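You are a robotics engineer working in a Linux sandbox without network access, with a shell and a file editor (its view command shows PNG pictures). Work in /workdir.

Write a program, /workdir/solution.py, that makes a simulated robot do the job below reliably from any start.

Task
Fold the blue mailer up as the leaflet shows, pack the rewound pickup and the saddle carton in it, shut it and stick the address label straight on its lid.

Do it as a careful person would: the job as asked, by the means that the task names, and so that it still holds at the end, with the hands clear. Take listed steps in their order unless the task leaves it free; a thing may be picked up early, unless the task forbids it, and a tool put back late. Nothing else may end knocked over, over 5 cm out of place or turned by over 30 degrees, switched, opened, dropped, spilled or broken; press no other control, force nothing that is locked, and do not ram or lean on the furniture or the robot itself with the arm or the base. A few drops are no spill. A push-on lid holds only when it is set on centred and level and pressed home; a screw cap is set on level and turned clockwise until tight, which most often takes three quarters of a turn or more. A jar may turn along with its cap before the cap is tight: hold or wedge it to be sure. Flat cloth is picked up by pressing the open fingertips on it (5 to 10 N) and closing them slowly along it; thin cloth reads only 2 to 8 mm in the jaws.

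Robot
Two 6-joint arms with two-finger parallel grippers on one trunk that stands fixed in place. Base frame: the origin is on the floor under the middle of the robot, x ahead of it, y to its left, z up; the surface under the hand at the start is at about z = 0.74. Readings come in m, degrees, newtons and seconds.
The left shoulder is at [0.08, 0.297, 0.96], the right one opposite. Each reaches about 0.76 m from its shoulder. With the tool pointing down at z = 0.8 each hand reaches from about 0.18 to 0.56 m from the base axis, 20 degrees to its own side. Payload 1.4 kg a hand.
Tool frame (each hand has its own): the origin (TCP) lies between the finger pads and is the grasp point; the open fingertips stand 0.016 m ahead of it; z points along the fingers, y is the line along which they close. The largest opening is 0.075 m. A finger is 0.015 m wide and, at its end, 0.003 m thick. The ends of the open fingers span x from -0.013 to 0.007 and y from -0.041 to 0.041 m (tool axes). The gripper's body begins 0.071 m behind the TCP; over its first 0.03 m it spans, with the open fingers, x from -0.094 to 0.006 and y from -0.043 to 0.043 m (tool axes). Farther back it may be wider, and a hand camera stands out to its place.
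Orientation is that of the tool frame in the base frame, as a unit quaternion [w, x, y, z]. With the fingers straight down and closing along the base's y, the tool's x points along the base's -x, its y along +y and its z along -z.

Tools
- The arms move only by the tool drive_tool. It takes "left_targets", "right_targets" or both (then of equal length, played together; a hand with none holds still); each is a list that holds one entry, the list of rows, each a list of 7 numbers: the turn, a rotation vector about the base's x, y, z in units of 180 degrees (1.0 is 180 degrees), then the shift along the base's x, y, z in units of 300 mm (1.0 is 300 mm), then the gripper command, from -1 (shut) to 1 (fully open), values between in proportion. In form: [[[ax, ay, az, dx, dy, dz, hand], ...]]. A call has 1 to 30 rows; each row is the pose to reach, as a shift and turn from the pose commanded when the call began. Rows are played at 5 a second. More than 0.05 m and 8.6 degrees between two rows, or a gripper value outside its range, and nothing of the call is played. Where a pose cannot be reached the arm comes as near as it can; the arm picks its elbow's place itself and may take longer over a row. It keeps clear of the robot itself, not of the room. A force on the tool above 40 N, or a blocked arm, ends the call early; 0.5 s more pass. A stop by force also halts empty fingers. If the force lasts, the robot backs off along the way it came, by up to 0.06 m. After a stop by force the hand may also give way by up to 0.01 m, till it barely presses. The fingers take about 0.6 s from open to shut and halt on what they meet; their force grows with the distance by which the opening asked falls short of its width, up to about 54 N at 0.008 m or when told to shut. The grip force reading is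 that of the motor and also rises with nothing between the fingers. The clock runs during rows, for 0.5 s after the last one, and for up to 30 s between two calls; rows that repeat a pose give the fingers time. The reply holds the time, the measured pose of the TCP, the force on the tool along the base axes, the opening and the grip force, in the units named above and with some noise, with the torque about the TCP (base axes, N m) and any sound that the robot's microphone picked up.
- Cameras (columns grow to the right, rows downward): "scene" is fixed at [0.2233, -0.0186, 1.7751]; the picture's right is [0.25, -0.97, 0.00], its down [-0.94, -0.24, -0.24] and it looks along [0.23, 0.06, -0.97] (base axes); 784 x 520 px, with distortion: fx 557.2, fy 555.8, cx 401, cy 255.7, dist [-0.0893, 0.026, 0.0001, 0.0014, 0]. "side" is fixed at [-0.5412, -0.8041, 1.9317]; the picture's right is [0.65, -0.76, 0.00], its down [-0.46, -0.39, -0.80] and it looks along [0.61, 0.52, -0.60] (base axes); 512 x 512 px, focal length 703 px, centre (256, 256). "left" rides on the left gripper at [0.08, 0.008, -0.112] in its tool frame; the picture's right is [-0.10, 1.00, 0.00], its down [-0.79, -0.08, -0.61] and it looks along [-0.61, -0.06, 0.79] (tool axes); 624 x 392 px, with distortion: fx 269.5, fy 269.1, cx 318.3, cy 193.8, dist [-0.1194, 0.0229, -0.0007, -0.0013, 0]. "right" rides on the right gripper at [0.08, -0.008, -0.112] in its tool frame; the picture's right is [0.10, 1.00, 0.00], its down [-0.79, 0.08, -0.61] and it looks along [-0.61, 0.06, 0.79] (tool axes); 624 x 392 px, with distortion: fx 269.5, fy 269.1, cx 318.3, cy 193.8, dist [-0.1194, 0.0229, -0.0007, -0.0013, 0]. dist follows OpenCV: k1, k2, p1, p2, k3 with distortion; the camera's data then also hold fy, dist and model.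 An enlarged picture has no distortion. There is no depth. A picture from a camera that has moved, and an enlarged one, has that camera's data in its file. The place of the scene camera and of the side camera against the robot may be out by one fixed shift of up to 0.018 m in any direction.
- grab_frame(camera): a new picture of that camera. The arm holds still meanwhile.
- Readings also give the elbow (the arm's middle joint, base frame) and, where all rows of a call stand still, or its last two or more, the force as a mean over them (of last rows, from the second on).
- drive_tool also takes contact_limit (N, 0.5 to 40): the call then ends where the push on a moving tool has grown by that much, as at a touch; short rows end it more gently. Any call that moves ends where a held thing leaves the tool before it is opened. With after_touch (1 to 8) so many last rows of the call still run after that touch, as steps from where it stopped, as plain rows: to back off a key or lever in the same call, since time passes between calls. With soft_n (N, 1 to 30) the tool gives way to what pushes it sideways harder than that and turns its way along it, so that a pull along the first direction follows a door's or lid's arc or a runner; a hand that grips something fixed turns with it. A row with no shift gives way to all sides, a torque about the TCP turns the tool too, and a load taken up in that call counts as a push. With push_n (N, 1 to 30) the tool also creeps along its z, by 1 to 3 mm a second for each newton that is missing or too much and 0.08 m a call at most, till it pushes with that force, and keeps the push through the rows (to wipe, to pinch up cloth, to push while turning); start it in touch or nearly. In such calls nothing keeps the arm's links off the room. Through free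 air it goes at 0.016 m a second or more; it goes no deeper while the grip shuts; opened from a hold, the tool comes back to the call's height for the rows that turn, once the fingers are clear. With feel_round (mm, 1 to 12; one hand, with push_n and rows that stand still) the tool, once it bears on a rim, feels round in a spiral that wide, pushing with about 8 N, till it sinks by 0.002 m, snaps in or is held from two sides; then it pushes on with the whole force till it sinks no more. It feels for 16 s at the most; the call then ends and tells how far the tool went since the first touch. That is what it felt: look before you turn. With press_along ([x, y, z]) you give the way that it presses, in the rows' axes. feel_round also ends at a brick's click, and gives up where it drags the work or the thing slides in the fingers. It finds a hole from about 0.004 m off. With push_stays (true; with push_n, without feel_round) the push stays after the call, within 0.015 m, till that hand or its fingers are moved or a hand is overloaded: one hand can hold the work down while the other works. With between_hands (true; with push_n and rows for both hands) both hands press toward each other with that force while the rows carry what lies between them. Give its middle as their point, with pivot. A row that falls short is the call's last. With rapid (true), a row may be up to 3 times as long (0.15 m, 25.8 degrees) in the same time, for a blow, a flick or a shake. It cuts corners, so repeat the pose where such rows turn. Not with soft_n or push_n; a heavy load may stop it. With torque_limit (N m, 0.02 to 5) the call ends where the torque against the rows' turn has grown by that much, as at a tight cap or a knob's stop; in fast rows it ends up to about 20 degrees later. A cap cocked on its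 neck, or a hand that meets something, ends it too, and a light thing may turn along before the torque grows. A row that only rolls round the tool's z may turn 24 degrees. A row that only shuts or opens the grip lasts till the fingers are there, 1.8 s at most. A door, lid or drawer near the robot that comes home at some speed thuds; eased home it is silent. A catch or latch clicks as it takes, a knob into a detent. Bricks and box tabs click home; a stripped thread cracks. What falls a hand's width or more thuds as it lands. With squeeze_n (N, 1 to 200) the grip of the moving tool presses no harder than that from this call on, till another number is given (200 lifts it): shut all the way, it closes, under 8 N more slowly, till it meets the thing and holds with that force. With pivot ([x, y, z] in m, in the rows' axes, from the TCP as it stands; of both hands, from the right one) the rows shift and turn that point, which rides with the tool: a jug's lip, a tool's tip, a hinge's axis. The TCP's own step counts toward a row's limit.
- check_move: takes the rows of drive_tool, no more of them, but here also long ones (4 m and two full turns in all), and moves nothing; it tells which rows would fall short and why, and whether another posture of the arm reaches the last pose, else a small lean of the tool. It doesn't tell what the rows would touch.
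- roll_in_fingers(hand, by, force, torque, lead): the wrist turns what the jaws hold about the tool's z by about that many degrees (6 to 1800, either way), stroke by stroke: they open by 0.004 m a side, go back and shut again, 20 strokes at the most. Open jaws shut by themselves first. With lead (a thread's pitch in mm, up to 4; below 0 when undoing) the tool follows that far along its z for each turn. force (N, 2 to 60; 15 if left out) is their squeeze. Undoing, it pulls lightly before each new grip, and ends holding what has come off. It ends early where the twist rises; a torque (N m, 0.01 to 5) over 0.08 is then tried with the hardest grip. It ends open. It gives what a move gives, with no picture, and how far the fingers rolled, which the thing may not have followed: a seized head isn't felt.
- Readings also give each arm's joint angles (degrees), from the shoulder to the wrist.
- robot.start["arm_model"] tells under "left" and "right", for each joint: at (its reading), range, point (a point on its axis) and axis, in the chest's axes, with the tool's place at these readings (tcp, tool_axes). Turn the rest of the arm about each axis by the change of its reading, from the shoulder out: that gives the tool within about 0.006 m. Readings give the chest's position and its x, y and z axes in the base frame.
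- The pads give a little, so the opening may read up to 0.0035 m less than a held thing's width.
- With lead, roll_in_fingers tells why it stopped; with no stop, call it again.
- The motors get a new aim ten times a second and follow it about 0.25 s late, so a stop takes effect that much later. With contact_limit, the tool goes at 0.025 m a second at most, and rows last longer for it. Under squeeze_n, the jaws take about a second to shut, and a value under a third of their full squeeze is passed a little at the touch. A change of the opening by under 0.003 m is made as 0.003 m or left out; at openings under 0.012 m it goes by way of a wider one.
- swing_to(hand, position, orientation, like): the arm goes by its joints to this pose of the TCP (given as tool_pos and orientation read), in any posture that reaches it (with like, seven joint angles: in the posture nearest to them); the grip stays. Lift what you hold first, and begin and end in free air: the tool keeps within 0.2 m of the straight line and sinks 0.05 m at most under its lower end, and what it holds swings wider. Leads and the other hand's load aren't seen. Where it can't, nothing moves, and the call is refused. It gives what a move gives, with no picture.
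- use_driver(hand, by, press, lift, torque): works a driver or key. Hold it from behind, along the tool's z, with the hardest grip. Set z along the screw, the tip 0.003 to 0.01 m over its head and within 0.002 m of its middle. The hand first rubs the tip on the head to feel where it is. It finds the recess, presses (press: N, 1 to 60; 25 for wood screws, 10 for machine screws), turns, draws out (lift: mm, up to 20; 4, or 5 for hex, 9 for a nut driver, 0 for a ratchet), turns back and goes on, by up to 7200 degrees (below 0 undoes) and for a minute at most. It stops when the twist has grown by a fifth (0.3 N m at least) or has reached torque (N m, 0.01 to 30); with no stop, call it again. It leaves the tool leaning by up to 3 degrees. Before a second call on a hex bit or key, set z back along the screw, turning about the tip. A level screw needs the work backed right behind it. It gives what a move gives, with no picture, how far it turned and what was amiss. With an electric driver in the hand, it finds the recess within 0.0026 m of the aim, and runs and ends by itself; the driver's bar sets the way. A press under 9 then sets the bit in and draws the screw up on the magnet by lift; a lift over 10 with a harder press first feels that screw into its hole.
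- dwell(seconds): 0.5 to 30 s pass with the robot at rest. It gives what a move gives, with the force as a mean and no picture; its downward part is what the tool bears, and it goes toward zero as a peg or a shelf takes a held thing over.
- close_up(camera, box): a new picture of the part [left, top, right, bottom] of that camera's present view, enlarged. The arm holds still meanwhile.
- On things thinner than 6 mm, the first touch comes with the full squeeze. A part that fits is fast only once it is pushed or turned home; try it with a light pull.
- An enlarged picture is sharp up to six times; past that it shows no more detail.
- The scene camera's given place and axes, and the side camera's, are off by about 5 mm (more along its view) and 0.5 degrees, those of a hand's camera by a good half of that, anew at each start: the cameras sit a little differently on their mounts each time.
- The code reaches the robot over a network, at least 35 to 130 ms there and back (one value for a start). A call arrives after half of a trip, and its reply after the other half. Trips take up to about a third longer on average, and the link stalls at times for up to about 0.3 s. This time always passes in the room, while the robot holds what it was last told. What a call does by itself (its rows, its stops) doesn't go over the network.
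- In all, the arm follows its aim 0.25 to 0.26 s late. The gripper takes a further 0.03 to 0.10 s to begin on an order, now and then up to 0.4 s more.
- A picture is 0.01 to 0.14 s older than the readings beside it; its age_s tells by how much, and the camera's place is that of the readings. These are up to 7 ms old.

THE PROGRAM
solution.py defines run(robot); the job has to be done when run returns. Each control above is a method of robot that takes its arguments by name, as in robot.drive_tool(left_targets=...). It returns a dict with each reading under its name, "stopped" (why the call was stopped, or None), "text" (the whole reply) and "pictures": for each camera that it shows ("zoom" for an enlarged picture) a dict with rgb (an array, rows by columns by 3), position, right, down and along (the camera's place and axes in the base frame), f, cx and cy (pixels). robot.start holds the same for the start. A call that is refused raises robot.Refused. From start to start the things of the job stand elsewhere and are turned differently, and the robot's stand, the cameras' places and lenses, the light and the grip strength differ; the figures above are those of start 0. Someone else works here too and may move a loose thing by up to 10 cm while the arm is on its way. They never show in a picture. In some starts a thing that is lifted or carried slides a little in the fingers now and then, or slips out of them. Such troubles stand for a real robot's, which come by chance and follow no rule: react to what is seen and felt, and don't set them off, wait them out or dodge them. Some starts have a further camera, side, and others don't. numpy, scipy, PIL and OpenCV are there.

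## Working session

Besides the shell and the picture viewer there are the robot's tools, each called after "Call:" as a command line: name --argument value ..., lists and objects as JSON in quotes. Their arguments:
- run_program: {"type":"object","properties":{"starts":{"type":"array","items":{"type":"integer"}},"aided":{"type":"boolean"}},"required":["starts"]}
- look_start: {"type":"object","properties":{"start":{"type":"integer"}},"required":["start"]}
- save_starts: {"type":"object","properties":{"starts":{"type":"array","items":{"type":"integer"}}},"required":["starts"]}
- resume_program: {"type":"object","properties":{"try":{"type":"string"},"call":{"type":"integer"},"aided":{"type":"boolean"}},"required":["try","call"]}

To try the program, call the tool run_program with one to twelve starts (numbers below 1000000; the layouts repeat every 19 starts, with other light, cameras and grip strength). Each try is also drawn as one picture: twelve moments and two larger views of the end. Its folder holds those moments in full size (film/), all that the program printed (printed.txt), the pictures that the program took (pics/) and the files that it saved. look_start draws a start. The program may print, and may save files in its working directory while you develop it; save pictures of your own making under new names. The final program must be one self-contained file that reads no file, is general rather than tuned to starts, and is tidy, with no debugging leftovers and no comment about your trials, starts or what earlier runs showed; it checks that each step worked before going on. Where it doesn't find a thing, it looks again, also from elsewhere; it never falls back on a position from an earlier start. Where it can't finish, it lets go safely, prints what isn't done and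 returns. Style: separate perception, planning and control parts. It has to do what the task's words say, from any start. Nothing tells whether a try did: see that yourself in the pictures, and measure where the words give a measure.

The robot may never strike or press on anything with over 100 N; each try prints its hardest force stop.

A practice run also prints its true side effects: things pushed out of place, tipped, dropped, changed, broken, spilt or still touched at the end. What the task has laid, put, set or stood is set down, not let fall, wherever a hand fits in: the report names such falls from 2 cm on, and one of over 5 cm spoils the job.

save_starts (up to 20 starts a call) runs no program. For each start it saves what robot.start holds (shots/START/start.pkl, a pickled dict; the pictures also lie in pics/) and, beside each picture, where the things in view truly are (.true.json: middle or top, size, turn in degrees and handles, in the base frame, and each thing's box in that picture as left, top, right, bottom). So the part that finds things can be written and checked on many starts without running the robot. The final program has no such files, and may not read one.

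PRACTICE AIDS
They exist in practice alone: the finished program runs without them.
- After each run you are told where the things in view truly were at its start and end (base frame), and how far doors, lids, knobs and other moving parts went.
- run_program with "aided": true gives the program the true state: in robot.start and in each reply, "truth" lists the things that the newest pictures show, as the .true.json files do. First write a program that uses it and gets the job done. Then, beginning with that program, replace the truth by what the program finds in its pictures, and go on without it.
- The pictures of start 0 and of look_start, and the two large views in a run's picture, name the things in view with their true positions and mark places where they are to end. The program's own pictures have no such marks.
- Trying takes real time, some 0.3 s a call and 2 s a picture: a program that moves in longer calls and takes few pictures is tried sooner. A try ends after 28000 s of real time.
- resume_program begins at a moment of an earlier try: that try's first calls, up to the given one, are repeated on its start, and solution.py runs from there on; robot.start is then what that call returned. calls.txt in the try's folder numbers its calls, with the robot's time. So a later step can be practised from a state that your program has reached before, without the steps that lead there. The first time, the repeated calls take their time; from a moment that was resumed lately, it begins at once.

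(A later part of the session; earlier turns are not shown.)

```bash
cd /workdir && cat src/50_planning.py src/57_places.py src/60_control.py
```

```text
# ======================================================================================
# Planning: clearances, the hand's attitude along a stroke, routes through free air
# ======================================================================================

CLEAR = np.minimum(2 + 0.08 * BALL_BACK, 11)
CLEAR_IN_TOUCH = np.where(BALL_BACK < 10, -99, np.minimum(0.07 * BALL_BACK - 2, 6))
CLEAR_OF_ROBOT = 14.0
AMPLE = 25.0


class Stop:
    """A station of a stroke: the poses that may serve, and what the hand does and meets there."""

    def __init__(self, poses, mailer, opening=0.0, force=(0, 0, 0), touch=(), ignore=(), cost=0.0, speed=50.0, toward=None):
        self.poses = np.reshape(poses, (-1, 4, 4))
        self.cost = cost + np.zeros(len(self.poses))
        self.mailer, self.touch, self.ignore = mailer, touch, ignore
        self.opening, self.force, self.speed = opening, np.array(force, float), speed
        self.pose, self.apart, self.toward = self.poses[0], False, toward

    def at(self, frame):
        """The same stop with the mailer lying elsewhere; one that is apart from the mailer stays where it is."""
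        shift, moved = np.eye(4) if self.apart else frame @ inverse(self.mailer.frame), copy.copy(self)
        moved.poses, moved.pose, moved.force = shift @ self.poses, shift @ self.pose, shift[:3, :3] @ self.force
        moved.mailer = self.mailer.moved(frame)
        return moved


class Room:
    """What the arms have to keep clear of, besides the mailer and each other."""

    def __init__(self, blocks=(), near_edge=0.0, left_edge=np.inf):
        self.blocks, self.near_edge, self.left_edge = dict(blocks), near_edge, left_edge

    def without(self, names):
        return Room({name: block for name, block in self.blocks.items() if name not in names}, self.near_edge, self.left_edge)

    def slack(self, balls, mailer, touch=(), ignore=(), others=None):
        """For each posture, how much more room its spheres have than they need (AMPLE at most)."""
        points = balls.reshape(-1, 3)
        radii, clear, in_touch = (np.tile(a, len(balls)) for a in (BALL_RADII, CLEAR, CLEAR_IN_TOUCH))
        lowest = points[:, 2] - radii - clear
        slack = np.minimum(points[:, 2] - radii - mailer.frame[2, 3] - (in_touch if "table" in touch else clear), AMPLE)

        def limit(top, distances, needed):
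            low = np.flatnonzero(lowest < top + AMPLE)
            slack[low] = np.minimum(slack[low], distances(points[low], radii[low]) - radii[low] - needed[low])

        limit(PLATFORM.top, lambda at, _: PLATFORM.distances(at), np.maximum(clear, CLEAR_OF_ROBOT))
        for name, block in self.blocks.items():
            if name not in ignore:
                limit(block.top, lambda at, _: block.distances(at), in_touch if name in touch else clear)
        for touched, needed in ((True, in_touch), (False, clear)):
            names = [name for name in PANELS if (name in touch) == touched and name not in ignore]
            limit(mailer.top(), lambda at, r: mailer.distances(at, names, r + AMPLE + 11), needed)
        slack = slack.reshape(len(balls), -1).min(1)
        if others is not None:
            free = np.flatnonzero(slack > -4)
            slack[free] = np.minimum(slack[free], gaps(balls[free], others) - CLEAR_OF_ROBOT)
        return slack


def gaps(balls, others):
    """The least distance between each posture's spheres and those of the other arm's postures."""
    coarse = (BALL_BACK > 30) | (np.arange(len(BALL_BACK)) % 6 == 0)
    mine, radii = balls[:, coarse] - others[0, 0], BALL_RADII[coarse]
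    least = np.full(len(balls), np.inf)
    for other in others[:, coarse] - others[0, 0]:
        low, high = (other - radii[:, None]).min(0), (other + radii[:, None]).max(0)
        near = (np.maximum(low - mine, mine - high).max(-1) < radii + CLEAR_OF_ROBOT + AMPLE)
        points = mine[near]
        squares = (points ** 2).sum(1) + (other ** 2).sum(1)[:, None] - 2 * other @ points.T
        distances = np.full(near.shape, np.inf, np.float32)
        distances[near] = (np.sqrt(np.maximum(squares, 0)) - radii[:, None]).min(0, initial=np.inf)
        least = np.minimum(least, (distances - radii).min(1))
    return least


def rate(arm, room, stop, chosen, others):
    """The cost of some of a stop's poses: its own, and more near joint limits and obstacles."""
    q, joint_slack = arm.solve(stop.poses[chosen])
    cost = stop.cost[chosen] + np.where(joint_slack < 4, np.inf, np.maximum(16 - joint_slack, 0) ** 2 / 60)
    open_ = np.flatnonzero(np.isfinite(cost))
    if len(open_):
        slack = room.slack(arm.balls(q[open_], stop.opening), stop.mailer, stop.touch, stop.ignore, others)
        cost[open_] += np.where(slack < -3, np.inf, np.maximum(10 - slack, 0) ** 2 / 60 + np.maximum(-slack, 0) * 2)
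    return cost


def plan_stroke(arm, room, stops, others=None):
    """Choose a pose at each stop so that the hand keeps clear and turns little; gives the cost."""
    trail, total, before = [], None, None
    for stop in stops:
        axes = stop.poses[:, :3, :3].reshape(-1, 9).astype(np.float32)
        if before is None:
            best, came = np.zeros(len(axes)), np.zeros(len(axes), int)
        else:
            squares = np.maximum(3 - axes @ before.T, 0) * 3283
            through = np.where((squares < 33 ** 2) | (squares.size == 1), squares / 500 + np.sqrt(squares) / 40, np.inf) + total
            best, came = through.min(1), through.argmin(1)
        chosen = np.flatnonzero(np.isfinite(best + stop.cost))
        cost = best[chosen] + rate(arm, room, stop, chosen, others)
        keep = np.argsort(cost)[:min(np.isfinite(cost).sum(), 700)]
        if not len(keep):
            return np.inf
        chosen, total = chosen[keep], cost[keep].astype(np.float32)
        trail.append((chosen, came[chosen]))
        before = axes[chosen]
    place = 0
    for stop, (chosen, came) in zip(stops[::-1], trail[::-1]):
        stop.pose, place = stop.poses[chosen[place]], came[place]
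    return float(total[0]) / len(stops)


def plan_route(arm, room, mailer, start, goal, others):
    """A way through free air between two (pose, opening) pairs, as stops; slow where it is narrow."""
    def state(tip, opening):
        return np.r_[arm.solve(tip)[0], opening]

    def slack(states):
        return room.slack(arm.balls(states[:, :6], states[:, 6]), mailer, others=others)

    def places(states):
        return arm.forward(states[:, :6])[:, :3, 3]

    def leg(a, b):
        states = a + (b - a) * np.linspace(0, 1, int(np.linalg.norm((b - a) * weights) / 7) + 2)[:, None]
        from_ends = np.linalg.norm(places(states)[:, None] - places(ends), axis=-1)
        needed = np.minimum((np.minimum(end_slack, 6) - 1.5 + 0.15 * from_ends).min(1), 6)
        room_left = slack(states)
        return states, room_left, None if (room_left >= needed).all() else states[np.argmin(room_left - needed)]

    def waypoints(count):
        tips = []
        for tip, _ in (start, goal):
            ways = (-tip[:3, 2], Z, unit(Z - tip[:3, 2]), unit(Z + arm.mirror * Y), unit(Z - X), unit(0.2 * Z + arm.mirror * Y))
            tips += [pose(away * way) @ tip for away in (20, 50, 100, 170) for way in ways]
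            for away in np.geomspace(12, 220, count):
                tips.append(pose(away * unit(random.normal(0, 1, 3) + 0.6 * Z)) @ tip @ small_motion([0, 0, 0, *random.normal(0, away / 14, 3)]))
        spots = random.uniform((250, 60, 880), (480, 400, 1060), (60, 3)) * (1, arm.mirror, 1)
        openings = [start[1]] * (len(tips) // 2) + [goal[1]] * (len(tips) // 2 + len(spots))
        q, joint_slack = arm.solve(np.array(tips + [natural_pose(arm, spot, *random.normal(0, (20, 20, 50))) for spot in spots]))
        states = np.c_[q, openings]
        return np.concatenate([ends, states[(joint_slack > 6) & (slack(states) > 2)]])

    def search(nodes, power):
        """Try the shortest way through some nodes; drop its blocked legs, shun others that pass near them, and try again."""
        squares, legs = (((nodes[:, None] - nodes) * weights) ** 2).sum(-1) + 1e-6, {}
        lengths = squares ** (power / 2) + 25
        for _ in range(150 * power):
            before, way = dijkstra(lengths, indices=1, return_predecessors=True)[1], [0]
            if before[0] < 0:
                break
            while way[-1] != 1:
                way.append(before[way[-1]])
            pairs = list(zip(way, way[1:]))
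            legs |= {pair: leg(*nodes[list(pair)]) for pair in pairs if pair not in legs}
            blocked = [pair for pair in pairs if legs[pair][2] is not None]
            if not blocked:
                return nodes[way], [legs[pair][:2] for pair in pairs]
            for pair in blocked:
                off = (((nodes - legs[pair][2]) * weights) ** 2).sum(1)
                toward = off[:, None] - off + squares
                share = np.clip(toward / squares / 2, 0, 1)
                lengths *= 1 + 0.6 * (off[:, None] + share * (share * squares - toward) < 30 ** 2)
                lengths[pair] = lengths[pair[::-1]] = 0
        return None

    weights = np.array([380, 380, 330, 240, 190, 110, 0.6])
    ends = np.array([state(*start), state(*goal)])
    end_slack, random = slack(ends), np.random.default_rng(0)
    found = search(waypoints(0), 1) or search(waypoints(80), 2) or search(waypoints(250), 2)
    if not found:
        raise Trouble(f"no free way for the {arm.name} arm")
    stops = []
    for states, room_left in search(np.concatenate([ends, found[0][1:-1]]), 1)[1]:
        speeds = np.clip(50 + 9 * np.array([room_left[max(i - 5, 0):i + 6].min() for i in range(len(states))]), 45, 260)
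        stops += [Stop(tip, mailer, opening, speed=speed) for tip, opening, speed in zip(arm.forward(states[:, :6]), states[:, 6], speeds)][1:]
    for stop in stops[-2:]:
        stop.speed = min(stop.speed, 60)
    return stops


def natural_pose(arm, position, pitch=0.0, sideways=0.0, roll=0.0):
    """Fingers down in the arm's own plane, then pitched outward, swung sideways and rolled."""
    heading = np.degrees(np.arctan2(*(np.asarray(position)[:2] - arm.root[:2])[::-1]))
    return pose(position, turn(Z, heading) @ turn(Y, -pitch) @ turn(X, sideways) @ turn(Z, roll) @ DOWN)


# ======================================================================================
# Planning: which way to do a step, and where the mailer has to lie for it
# ======================================================================================

FAR_ENOUGH = 330.0


class Way:
    """One way to do a step: the hand, what speaks against it, and how its strokes follow from the mailer.

    The strokes are three lists of stops: to take up the card, to bend it, and to leave it. Meanwhile the other hand presses
    the card down at one of the spots, or takes one of the holds. A way that lifts a panel needs it a little off the table."""

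    def __init__(self, hand, cost, maker, *details, spots=(), holds=(), lifts=None, pushes=False):
        self.hand, self.cost, self.maker, self.details = hand, cost, maker, details
        self.spots, self.holds, self.lifts, self.pushes = spots, holds, lifts, pushes

    def strokes(self, mailer):
        return self.maker(mailer, *self.details)


def best_way(arms, room, mailer, ways, others=None, helped=False):
    """The cheapest way that works, alone or with the other hand's help: (cost, way, its strokes with their poses chosen)."""
    rated = []
    for way in sorted(ways, key=lambda way: way.cost):
        if way.cost < min([np.inf] + [entry[0] for entry in rated]) + 3 * helped:
            strokes = way.strokes(mailer)
            rated.append((way.cost + plan_stroke(arms[way.hand], room, sum(strokes, []), others), way, strokes))
    best = (np.inf, None, None)
    for cost, way, strokes in sorted(rated, key=lambda entry: entry[0])[:6]:
        if cost < best[0] - 1.5 * helped:
            cost += best_help(arms, room, way, sum(strokes, []))[0] if helped else 0
            best = (cost, way, strokes) if cost < best[0] else best
    return best


def swept(arm, stops):
    return arm.balls(arm.solve(np.array([stop.pose for stop in stops]))[0], np.array([stop.opening for stop in stops]))


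def in_place(stops):
    """Those of a way's stops that the other hand helps with: of a way that slides the mailer, just taking hold."""
    if np.allclose(stops[0].mailer.frame, stops[-1].mailer.frame):
        return stops
    return stops[:1 + [stop.opening for stop in stops].index(0)]


def best_help(arms, room, way, stops):
    """What the other hand does best during a way's stops, a pinning stop or a way to hold, and what that adds to their cost."""
    stops = in_place(stops)
    arm, other, mailer = arms[way.hand], arms[OTHER[way.hand]], stops[0].mailer
    free, path, states = plan_stroke(arm, room, stops), swept(arm, stops), [stop.mailer for stop in stops[2::2]]
    best = (np.inf if way.spots or way.holds else 0, None)

    def weigh(help_, cost, held):
        return (cost + plan_stroke(arm, room, stops, swept(other, [held])) - free if cost < best[0] else np.inf), help_

    for aside in (0, 15, 28, 40) if way.spots else ():
        pin = pin_stop(mailer, way.spots, SIDE[other.name] * aside)
        if best[0] > aside / 20:
            best = min(best, weigh(pin, plan_pin(other, room, pin, states, None if aside else path) + aside ** 2 / 1200, pin), key=lambda entry: entry[0])
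    for hold in way.holds:
        if best[0] > hold.cost:
            take, there, back = hold.strokes(mailer)
            best = min(best, weigh(hold, hold.cost + plan_stroke(other, room, take + there + back), (take + there)[-1]), key=lambda entry: entry[0])
    return best


HAND_OUTLINE = np.array([(x, y, -104) for x in (-81, -7) for y in (-30, 30)] + [(87, 0, -138), (-44, 0, -140), (-44, 0, -181)])
CARD_MARKS = [(name, point) for name, point, _, _ in outline_marks(14)]


def card_points(mailer):
    """Points along the edges of all panels, in the mailer's own frame."""
    frames = mailer.moved(np.eye(4)).panel_frames()
    return np.array([apply(frames[name], point) for name, point in CARD_MARKS])


def clear_places(room, mailer):
    """Poses on the table to which the mailer can slide without touching anything, its own first."""
    places = np.array([flat_pose(x, y, yaw, TABLE) for x in range(260, 441, 20) for y in range(-180, 181, 20)
                       for yaw in range(-130, -49, 10)])
    needed = np.array([(x, y, 0, 1) for x in (-135, 135) for y in (-100, 100)]).T
    corners = places @ needed
    places = places[(corners[:, 0].min(1) > room.near_edge - 25) & (corners[:, 1].max(1) < room.left_edge - 10)]
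    points = card_points(mailer)
    blocks = [*room.blocks.values(), PLATFORM]

    def gap(frames):
        moved = (points @ np.swapaxes(frames[:, :3, :3], 1, 2) + frames[:, None, :3, 3]).reshape(-1, 3).astype(np.float32)
        return np.array([block.distances(moved).reshape(len(frames), -1).min(1) for block in blocks]).T

    now = gap(mailer.frame[None])
    for share in (1, 0.75, 0.5, 0.25):
        if len(places):
            least = 14 if share == 1 else np.minimum(now, 10) - 1
            places = places[(gap(np.array([blend(mailer.frame, place, share) for place in places])) > least).all(1)]
    return np.concatenate([mailer.frame[None], places])


def joint_costs(arm, stops, places):
    """For each place of the mailer, a first guess at a stroke's cost from the joints' limits and the platform."""
    costs, shifts = np.zeros(len(places)), places @ inverse(stops[0].mailer.frame)
    stops = [stop for stop in stops if not stop.apart]
    for stop in stops[:1] + stops[:0:-3]:
        left = np.flatnonzero(np.isfinite(costs))
        poses = shifts[left, None] @ stop.poses[np.argsort(stop.cost)[:60]]
        outline = (poses[..., None, :3, 3] + HAND_OUTLINE @ np.swapaxes(poses[..., :3, :3], -1, -2)).reshape(-1, 3)
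        clear = PLATFORM.distances(outline).reshape(*poses.shape[:2], len(HAND_OUTLINE)).min(-1) > 26
        slack = np.where(clear, arm.solve(poses)[1], 0).max(1)
        costs[left] = np.maximum(costs[left], np.where(slack < 5, np.inf, np.maximum(20 - slack, 0) ** 2 / 100))
    return costs


def find_place(arms, room, mailer, needs):
    """Where to slide the mailer so that each need is met by one of its (way, stops): (cost, pose, ways)."""
    places = clear_places(room, mailer)
    apart = np.linalg.norm(places[:, None, :2, 3] - places[:, :2, 3], axis=-1) + 150 * np.linalg.norm(places[:, None, :2, 0] - places[:, :2, 0], axis=-1)
    travel = apart[0] / 200 + 0.5 * (apart[0] > 0)
    guesses = [np.array([way.cost + joint_costs(arms[way.hand], stops, places) for way, stops in need]) for need in needs]
    best, found = (np.inf, None, None), 0
    for _ in range(150):
        totals = travel + sum(guess.min(0) for guess in guesses)
        k = totals.argmin()
        if totals[k] >= best[0] or found > 5:
            break
        cost, ways = travel[k], []
        for need, guess in zip(needs, guesses):
            i = guess[:, k].argmin()
            way, stops = need[i]
            ways.append(way)
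            stops = [stop.at(places[k]) for stop in stops]
            cost += way.cost + plan_stroke(arms[way.hand], room, stops)
            cost += best_help(arms, room, way, stops)[0] / 2 if cost < best[0] else 0
            if not np.isfinite(cost):
                guess[i] += 0.1 + 0.5 * (apart[k] < 45)
                guess[:, apart[k] < 45] += 0.05
                guess[i, k] = np.inf
                break
        else:
            best, found, travel[k] = min(best, (cost, places[k], ways), key=lambda x: x[0]), found + 1, np.inf
    return best


def carried(way, goal):
    """A way of gripping the card, with the mailer slid to another place before it is let go."""
    def strokes(mailer):
        take, there, back = way.strokes(mailer)
        return take, there + carry((take + there)[-1], goal), [stop.at(goal) for stop in back]
    return Way(way.hand, way.cost, strokes, spots=way.spots, lifts=way.lifts)


def place_for(arms, room, mailer, steps):
    """Where the mailer lies best for the first of some steps, and for as many of the next as may be."""
    needs, state = [], mailer
    for step in steps:
        needs.append([(way, sum(way.strokes(state), [])) for way in step(state)])
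        state = needs[-1][0][1][-1].mailer
    found = [find_place(arms, room, mailer, needs[:count]) for count in range(1, len(needs) + 1)]
    return min(enumerate(found), key=lambda entry: entry[1][0] - 4.5 * entry[0])[1][1]


def distance_from_work(mailer, frame):
    """How far a thing lies from where the blank is now, and from where it and the hands will be."""
    at = frame[:3, 3]
    return min(2.2 * mailer.distances(at[None])[0] + 100, *(np.linalg.norm((at - middle)[:2]) for middle in (mailer.point(0, 0), (350, 0, 0))))


def parking_places(arm, room, mailer, name):
    """Free places on the table for a thing within an arm's reach, as (pose, cost), the farthest from the work first."""
    outline = box_corners(np.add(SIZES[name], (0, 24, 0)) * (1, 1, 0), (0, 0, 8))
    outline = np.concatenate([outline * (share, 1, 1) for share in (1, 0.5, 0)])
    places = []
    for x, y, yaw in itertools.product(range(220, 601, 20), room.left_edge - np.arange(40, 170, 15), (0, 45, 90, 135)):
        frame = flat_pose(x, y, yaw, TABLE)
        points = apply(frame, outline)
        on_table = points[:, 1].max() < room.left_edge - 8 and points[:, 0].min() > room.near_edge + 15
        in_reach = arm.solve(natural_pose(arm, frame[:3, 3], 12))[1] > 9
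        if on_table and in_reach and all(thing.distances(points).min() > 18 for thing in (mailer, *room.without([name]).blocks.values())):
            places.append((frame, max(FAR_ENOUGH - distance_from_work(mailer, frame), 0) / 12 + abs(x - 480) / 150))
    return sorted(places, key=lambda place: place[1])
# ======================================================================================
# Control
# ======================================================================================

HARDEST_PUSH = 8.5


class Rig:
    """Drives the arms along true fingertip poses and takes calibrated pictures."""

    def __init__(self, robot):
        self.robot = robot
        self.reply = start = robot.start
        self.arms = {hand: Arm(hand, start["arm_model"][hand], start["chest position"]) for hand in HANDS}
        self.calibration = Calibration(self.arms)
        self.lenses = {name: View(picture) for name, picture in start["pictures"].items()}
        self.mounts = {hand: inverse(self.read_tip(hand)) @ self.lenses[hand].given for hand in HANDS}
        self.command = {hand: self.read_tip(hand) for hand in HANDS}
        self.grip = dict.fromkeys(HANDS, FULL_OPENING)
        self.clicks = 0

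    def read_tip(self, hand):
        w, x, y, z = self.reply[f"{hand}_orientation"]
        axes = Rotation.from_quat([x, y, z, w]).as_matrix()
        return pose(1000 * np.array(self.reply[f"{hand}_tool_pos"]), axes) @ TIP_IN_TOOL

    def motor(self, hand):
        return np.radians(np.array(self.reply[f"{hand}_joint angles"])[REAL_JOINTS])

    def tip(self, hand):
        """Where the fingertips truly are."""
        arm = self.arms[hand]
        return arm.forward(arm.true_joints(arm.solve(self.read_tip(hand))[0]))

    def opening(self, hand):
        return 1000 * self.reply[f"{hand}_opening"]

    def force(self, hand):
        return np.array(self.reply[f"{hand}_wrist_force"])

    def balls(self, hand):
        return self.arms[hand].balls(self.arms[hand].solve(self.tip(hand))[0][None], self.opening(hand))

    def commanded(self, hand, stop):
        """The pose to command so that the fingertips truly come to a stop's pose and press with its force."""
        arm = self.arms[hand]
        q, slack = arm.solve(stop.pose)
        if slack < -12:
            raise Trouble(f"a pose is out of the {hand} arm's reach")
        return arm.forward(arm.motor_joints(q) + (arm.lead(q, stop.force) if stop.force.any() else 0))

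    def follow(self, hand, stops, hold=1, **options):
        """Move a hand through some stops and keep it at the last for some rows; gives False if the robot cut the move short."""
        poses = np.array([self.command[hand]] + [self.commanded(hand, stop) for stop in stops])
        grips = np.array([self.grip[hand]] + [stop.opening for stop in stops])
        steps = np.array([stop.speed for stop in stops]) / 5
        durations = [np.linalg.norm(np.diff(poses[:, :3, 3], axis=0), axis=1) / np.minimum(steps, 42),
                     np.linalg.norm(turn_between(poses[:-1], poses[1:]), axis=1) / np.minimum(steps * 0.6, 7.5),
                     np.abs(np.diff(grips)) / (2 * steps)]
        clock = np.r_[0, np.cumsum(1e-6 + np.max(durations, 0))]
        times = np.r_[np.linspace(0, clock[-1], int(np.ceil(clock[-1])) + 1)[1:], [clock[-1]] * hold]
        places = np.interp(times, clock, np.arange(len(clock)))
        legs = np.minimum(places.astype(int), len(stops) - 1)
        rows = [(blend(*poses[leg:leg + 2], place - leg), grip) for leg, place, grip in zip(legs, places, np.interp(times, clock, grips))]
        while rows:
            if self.send(hand, rows[:30], **options):
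                rows = rows[30:]
                continue
            slipped = re.search(r"row (\d+).*left the tool", self.reply["stopped"] or "")
            if not slipped:
                return False
            rows = rows[max(int(slipped[1]) - 2, 1):]
            rows = self.lead_in(hand, *rows[0]) + rows[1:] if rows else []
        return True

    def push(self, hand, stops):
        """Follow stops that press on the card; where the fingers lag, press harder until they get there."""
        arm, more = self.arms[hand], 0.0
        for stop in stops:
            way, q = unit(stop.force if stop.toward is None else stop.toward), arm.solve(stop.pose)[0]
            give, planned = (arm.forward(q + arm.lead(q, way)) - stop.pose)[:3, 3] @ way, stop.force @ way
            for _ in range(4):
                more = np.clip(more, -planned, HARDEST_PUSH - planned)
                self.follow(hand, [Stop(stop.pose, stop.mailer, stop.opening, stop.force + more * way, speed=stop.speed)], hold=0)
                lag, hardest = (stop.pose - self.tip(hand))[:3, 3] @ way, planned + more > HARDEST_PUSH - 0.1
                more += 0.9 * lag / give
                if lag < 3 or hardest:
                    break

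    def lead_in(self, hand, tip, grip):
        """Rows from the present command to another that is near."""
        return [(blend(self.command[hand], tip, share), grip) for share in (0.25, 0.5, 0.75, 1)]

    def send(self, hand, rows, **options):
        """Play (pose, opening) rows; gives whether all were played. A stop slackens both arms, so the other's push is renewed."""
        start, tools = self.command[hand] @ inverse(TIP_IN_TOOL), np.array([tip for tip, _ in rows]) @ inverse(TIP_IN_TOOL)
        targets = np.c_[turn_between(start, tools) / 180, (tools - start)[:, :3, 3] / 300, [2 * grip / FULL_OPENING - 1 for _, grip in rows]]
        self.reply = self.robot.drive_tool(**{f"{hand}_targets": [targets.tolist()]}, **options)
        self.clicks += "click" in self.reply["text"]
        self.command[hand], self.grip[hand] = rows[-1]
        if not self.reply["stopped"] and "out of reach" not in self.reply["text"]:
            return True
        self.command[hand] = self.read_tip(hand)
        if self.reply["stopped"]:
            other, stopped = OTHER[hand], self.reply["stopped"]
            pushing, self.command[other] = self.command[other], self.read_tip(other)
            if np.linalg.norm((pushing - self.command[other])[:3, 3]) > 8 and "left the tool" in stopped:
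                self.send(other, self.lead_in(other, pushing, self.grip[other]))
                self.reply = self.reply | {"stopped": stopped}
        return False

    def wait(self, seconds):
        self.reply = self.robot.dwell(seconds=seconds)

    def look(self, camera, around=None, radius=None):
        """A picture, enlarged to a ball round a point if one is given."""
        if around is None:
            self.reply = self.reply | self.robot.grab_frame(camera=camera)
            return self.placed(View(self.reply["pictures"][camera]), camera)
        lens = self.lenses[camera]
        frame = self.camera_frame(camera)
        half = radius * lens.focal[0] / np.linalg.norm(around - frame[:3, 3]) * lens.size / lens.size[1]
        half = np.clip(half, lens.size / 12, lens.size / 2 - 1)
        middle = np.clip(lens.project(around, frame), half, lens.size - half)
        self.reply = self.reply | self.robot.close_up(camera=camera, box=[int(v) for v in (*middle - half, *middle + half)])
        return self.placed(View(self.reply["pictures"]["zoom"]), camera)

    def camera_frame(self, camera):
        mount = small_motion(self.calibration.mounts.get(camera, np.zeros(6)))
        return (self.tip(camera) @ self.mounts[camera] if camera in HANDS else self.lenses[camera].given) @ mount

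    def placed(self, view, camera):
        if camera in HANDS:
            arm = self.arms[camera]
            view.hand, view.mount = camera, self.mounts[camera]
            view.motor = arm.solve(self.read_tip(camera))[0]
            view.sag = arm.sag(view.motor)
        view.frame = self.camera_frame(camera)
        view.arms = np.concatenate([np.c_[self.balls(hand)[0], BALL_RADII] for hand in HANDS])
        return view
```

Call:
run_program --starts '[3]' --aided true

```text
start 3: the program ran to its end; ended at 247 s after 96 calls; force stops 0; side effects: ret box is still touched; picture: runs/079_start3/film.png
truly, at the start (base frame, m): blue mailer middle [0.355, -0.138, 0.741], turned -66.0 degrees; rewound pickup middle [0.29, 0.15, 0.748], turned 126.0 degrees; blue mailer inside top [0.358, -0.136, 0.743], turned -66.0 degrees; saddle carton middle [0.476, 0.147, 0.748], turned 41.0 degrees; address label middle [0.341, -0.446, 0.815], turned -94.0 degrees; blue mailer right front ear middle [0.325, -0.263, 0.741], turned to -0.0 degrees (shut 90.0, open 0.0); blue mailer front wall middle [0.282, -0.171, 0.741], turned to 0.0 degrees (shut 90.0, open 0.0); blue mailer right outer wall middle [0.401, -0.24, 0.741], turned to -0.0 degrees (shut 90.0, open 0.0); blue mailer right wall top middle [0.414, -0.27, 0.741], turned to -0.0 degrees (shut 90.0, open 0.0); blue mailer right inner wall middle [0.427, -0.298, 0.741], turned to -0.0 degrees (shut 90.0, open 0.0); label feeder middle [0.383, -0.45, 0.777], turned -94.0 degrees; blue mailer right back ear middle [0.469, -0.198, 0.741], turned to 0.0 degrees (shut 90.0, open 0.0); blue mailer left front ear middle [0.241, -0.077, 0.741], turned to -0.0 degrees (shut 90.0, open 0.0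); blue mailer back wall middle [0.428, -0.104, 0.741], turned to -0.0 degrees (shut 90.0, open 0.0); blue mailer left outer wall middle [0.309, -0.035, 0.741], turned to -0.0 degrees (shut 90.0, open 0.0); blue mailer left wall top middle [0.295, -0.006, 0.741], turned to -0.0 degrees (shut 90.0, open 0.0)
truly, at the end (base frame, m): blue mailer middle [0.387, -0.005, 0.741], turned -91.0 degrees; rewound pickup middle [0.572, 0.194, 0.748], turned 179.0 degrees; blue mailer inside top [0.391, -0.006, 0.743], turned -91.0 degrees; saddle carton middle [0.553, 0.12, 0.748], turned 0.0 degrees; address label middle [0.341, -0.446, 0.815], turned -94.0 degrees; blue mailer back wall middle [0.457, -0.006, 0.764], turned to 49.5 degrees (shut 90.0, open 0.0); blue mailer front wall middle [0.318, -0.005, 0.764], turned to 53.1 degrees (shut 90.0, open 0.0); blue mailer right back ear middle [0.455, -0.109, 0.762], turned to 0.1 degrees (shut 90.0, open 0.0); blue mailer right outer wall middle [0.386, -0.118, 0.742], turned to 0.2 degrees (shut 90.0, open 0.0); blue mailer left back ear middle [0.456, 0.096, 0.763], turned to 4.1 degrees (shut 90.0, open 0.0); blue mailer lid middle [0.509, -0.007, 0.824], turned to -0.2 degrees (shut 90.0, open 0.0); blue mailer left outer wall middle [0.388, 0.107, 0.742], turned to 0.2 degrees (shut 90.0, open 0.0); blue mailer right front ear middle [0.318, -0.107, 0.764], turned to 0.0 degrees (shut 90.0, open 0.0); blue mailer left front ear middle [0.32, 0.098, 0.764], turned to 0.0 degrees (shut 90.0, open 0.0); blue mailer right wall top middle [0.386, -0.15, 0.742], turned to -0.0 degrees (shut 90.0, open 0.0); blue mailer right lid wing middle [0.508, -0.1, 0.824], turned to 0.1 degrees (shut 90.0, open 0.0)
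truly, parts that move: blue mailer right front ear turns from 90 (shut) to 0 (open) degrees: -0 at the start, -0 to -0 on the way, 0 at the end; blue mailer front wall turns from 90 (shut) to 0 (open) degrees: 0 at the start, 0 to 98.3 on the way, 53.1 at the end; blue mailer right outer wall turns from 90 (shut) to 0 (open) degrees: -0 at the start, -0 to 0.2 on the way, 0.2 at the end; blue mailer right wall top turns from 90 (shut) to 0 (open) degrees: -0 at the start, -0 to -0 on the way, -0 at the end; blue mailer right inner wall turns from 90 (shut) to 0 (open) degrees: -0 at the start, -0 to -0 on the way, -0 at the end; blue mailer right back ear turns from 90 (shut) to 0 (open) degrees: 0 at the start, 0 to 0.1 on the way, 0.1 at the end; blue mailer left front ear turns from 90 (shut) to 0 (open) degrees: -0 at the start, -0 to -0 on the way, 0 at the end; blue mailer back wall turns from 90 (shut) to 0 (open) degrees: -0 at the start, -0 to 99 on the way, 49.5 at the end
get_ready:40 clear_table:56 FAILED raise_walls [96] Trouble('no free way for the left arm') 191s
```

```bash
cd /workdir && cat runs/079_start3/log.txt | cut -c1-220; ls runs/079_start3
```

```text
===== get_ready
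survey 187.5 230.0 feeder[392, -463]-97/[383, -450, 777] -94 t0 carton[482, 140]42/[476, 147, 748] 41 t0 pickup[296, 140]126/[290, 150, 748] 126 t0
cal [0.6 1.2] 13
survey 185.0 240.0 feeder[387, -448]-96/[383, -450, 777] -94 t0 carton[476, 150]40/[476, 147, 748] 41 t0 pickup[291, 150]126/[290, 150, 748] 126 t0
CK get_ready 40
===== clear_table
WAY left transfer_stroke['pickup',14,180] (358,-136,-65) 14@-168c-168 14@-115c-115
transfer pickup left (14, 180)
[42] spot pickup left True [296.5 153.2] 125 d [5.3 2.9] true [290, 150, 748] 126 t0
[43] 4/4 l[-288,64,6] e[1,-1,0] F[1,0,0] o18.0 M[0,0]y-0t0 
[44] 1/1 l[-291,61,25] e[-2,-4,-3] F[-1,0,-1] o18.0 M[0,0]y-0t0 
[46] 4/4 l[-214,338,4] e[-1,-4,-1] F[-2,-3,0] o18.0 M[0,0]y-0t0 
[47] 1/1 l[-212,340,4] e[1,-2,-2] F[-1,-2,-1] o22.7 M[0,0]y-0t0 
[48] 2/2 l[-213,341,78] e[0,-1,-3] F[-5,-8,-2] o22.7 M[0,0]y-0t0 
moved pickup -> [580. 200.] 180 False
CK 48 48
WAY left transfer_stroke['carton',-14,0] (358,-136,-65) 14@-75c-75 14@-115c-115
transfer carton left (-14, 0)
[50] spot carton left True [481.8 149.6] 41 d [ 5.3 -0.7] true [476, 147, 748] 41 t0
[51] 4/4 l[-208,232,6] e[1,0,0] F[1,1,2] o42.8 M[0,0]y-0t0 
[52] 1/1 l[-211,230,22] e[-2,-2,-6] F[3,3,0] o42.8 M[0,0]y-0t0 
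[54] 4/4 l[-153,291,5] e[0,-2,0] F[-2,-2,1] o42.8 M[0,0]y-0t0 
[55] 1/1 l[-152,293,7] e[1,0,1] F[-2,-2,0] o47.9 M[0,0]y-0t0 
[56] 2/2 l[-154,292,76] e[-1,-1,-5] F[0,0,-2] o47.9 M[0,0]y-0t0 
moved carton -> [560. 125.] 0 False
CK 56 56
CK clear_table 56
===== raise_walls
WAY left pry_stroke['leftbackear',(-127.5,76),42,0,-1] (358,-136,-65) 7@180c-90
[58] seen r d[-1,1,-1]y0 
[59] pin 0@-180c-135  r[13,9,2] e[3,-1,-1] F[0,-1,21] o0.0 M[1,0]y-0t0 
[61] seen l d[2,0,0]y-0 
[62] 4/4 l[-103,77,2] e[-2,1,-1] F[-7,1,3] o45.4 M[-1,0]y0t0 
[63] 5/5 l[-98,77,23] e[-7,1,-9] F[-7,0,1] o45.4 M[-1,0]y0t0 lbe=25/42
[64] 1/1 l[-103,76,39] e[-1,-1,-2] F[2,1,1] o45.0 M[-1,0]y0t0 lbe=9/19
[65] seen l d[-1,2,0]y0 lbe=9
CK 65 65
[69] seen r d[1,-3,0]y-0 lbe=9
[70] pin 24@-90c-180  r[11,-2,-3] e[1,-12,-7] F[0,-4,22] o0.0 M[0,1]y0t0 
WAY left raise_stroke['back','left',100,(109,88),45,31,-1] (358,-137,-65) 15@142c-92 53@139c-113 52@-159c-133 63@163c-135
[72] seen l d[0,0,-1]y-0 lbe=9
[74] 10/10 l[-102,83,21] e[-2,-5,-1] F[-1,-3,2] o2.2 M[0,0]y0t0 lbe=46/45
[75] 8/8 l[-112,50,29] e[-3,1,-8] F[7,2,-3] o2.2 M[-1,-1]y0t0 back=99/100 lbe=-4/20
[77] 7/7 l[-145,82,50] e[3,0,-3] F[0,0,-2] o26.3 M[-2,0]y1t0 back=53/55 lbe=4/20
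[78] seen l d[2,3,2]y-0 back=64?12!53
CK 78 78
WAY left tip_stroke[-45] (362,-138,-66) 12@-135c113
[82] seen l d[-4,-1,-2]y1 back=53 lbe=4
[83] 2/2 l[-45,99,68] e[0,-3,0] F[-4,-1,0] o0.0 M[1,0]y-0t0 
[84] 3/3 l[-43,133,14] e[2,-2,4] F[4,1,0] o0.0 M[1,1]y-0t50 
[85] 1/1 l[-46,133,21] e[-1,-2,-7] F[0,0,0] o0.0 M[1,1]y-0t50 
[86] seen l d[-1,4,0]y0 base=51 back=51 lbe=4
CK 86 86
WAY right strokes[] (363,-133,-65)->(380,0,-90) 30@-90c0 0@105c0 10@80c-10 14@-115c-25
[89] seen r d[0,-2,1]y-0 base=50 back=50
[90] 4/4 r[32,-39,113] e[0,3,4] F[0,-2,2] o2.5 M[1,-1]y-0t49 front=9/-2
[91] 9/9 r[-100,21,40] e[4,1,0] F[1,1,2] o2.5 M[7,8]y-1t0 front=98/100
[92] 3/3 r[33,-85,57] e[1,0,-3] F[0,1,-2] o49.7 M[4,13]y-1t0 front=53/49
[93] seen r d[3,12,0]y-0 front=52 back=51 lbe=4
CK 93 93
[95] seen r d[2,-1,0]y-0 front=53 back=49 lbe=4
[96] pin 12@0c0  r[2,25,0] e[2,-5,-3] F[0,-2,21] o0.0 M[-1,1]y-0t0 
WAY left front_stroke[-22] (390,-5,-90) 24@-120c157 36@-110c158 24@-120c157
Traceback (most recent call last):
  File "solution.py", line 2667, in do
    print('=====',name); getattr(j,name)(); checkpoint(j,j.rig,name); marks.append(f'{name}:{j.rig.robot.n}')
                         ~~~~~~~~~~~~~~~^^
  File "solution.py", line 2387, in raise_walls
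    self.fold("front", 72, (front_ways, overfold_ways), 15)
    ~~~~~~~~~^^^^^^^^^^^^^^^^^^^^^^^^^^^^^^^^^^^^^^^^^^^^^^
  File "solution.py", line 2382, in fold
    self.achieve(f"fold the {name}", lambda: self.mailer.angles[name] > least, lambda: self.perform(self.way_for(*steps), seconds), tries)
    ~~~~~~~~~~~~^^^^^^^^^^^^^^^^^^^^^^^^^^^^^^^^^^^^^^^^^^^^^^^^^^^^^^^^^^^^^^^^^^^^^^^^^^^^^^^^^^^^^^^^^^^^^^^^^^^^^^^^^^^^^^^^^^^^^^^^^^
  File "solution.py", line 2270, in achieve
    step()
    ~~~~^^
  File "solution.py", line 2382, in <lambda>
    self.achieve(f"fold the {name}", lambda: self.mailer.angles[name] > least, lambda: self.perform(self.way_for(*steps), seconds), tries)
                                                                                       ~~~~~~~~~~~~^^^^^^^^^^^^^^^^^^^^^^^^^^^^^^^
  File "solution.py", line 2648, in perform
    Final.perform(s,way,*a,**k); checkpoint(s,s.rig,str(s.rig.robot.n))
    ~~~~~~~~~~~~~^^^^^^^^^^^^^^
  File "solution.py", line 2251, in perform
    self.approach(hand, sum(self.choose([way], None if slides else self.pinning(hand))[1], []))
    ~~~~~~~~~~~~~^^^^^^^^^^^^^^^^^^^^^^^^^^^^^^^^^^^^^^^^^^^^^^^^^^^^^^^^^^^^^^^^^^^^^^^^^^^^^^
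  File "solution.py", line 2216, in approach
    self.go(hand, stops[0].pose, stops[0].opening)
    ~~~~~~~^^^^^^^^^^^^^^^^^^^^^^^^^^^^^^^^^^^^^^^
  File "solution.py", line 2097, in go
    if rig.follow(hand, plan_route(rig.arms[hand], self.room, self.mailer, start, (goal, opening), rig.balls(OTHER[hand]))):
                        ~~~~~~~~~~^^^^^^^^^^^^^^^^^^^^^^^^^^^^^^^^^^^^^^^^^^^^^^^^^^^^^^^^^^^^^^^^^^^^^^^^^^^^^^^^^^^^^^^^
  File "solution.py", line 1043, in plan_route
    raise Trouble(f"no free way for the {arm.name} arm")
<run_path>.Trouble: no free way for the left arm

calls.txt
ck_48.pkl
ck_56.pkl
ck_65.pkl
ck_78.pkl
ck_86.pkl
ck_93.pkl
ck_clear_table.pkl
ck_get_ready.pkl
film
film.png
log.txt
pics
printed.txt
solution.py
views
```

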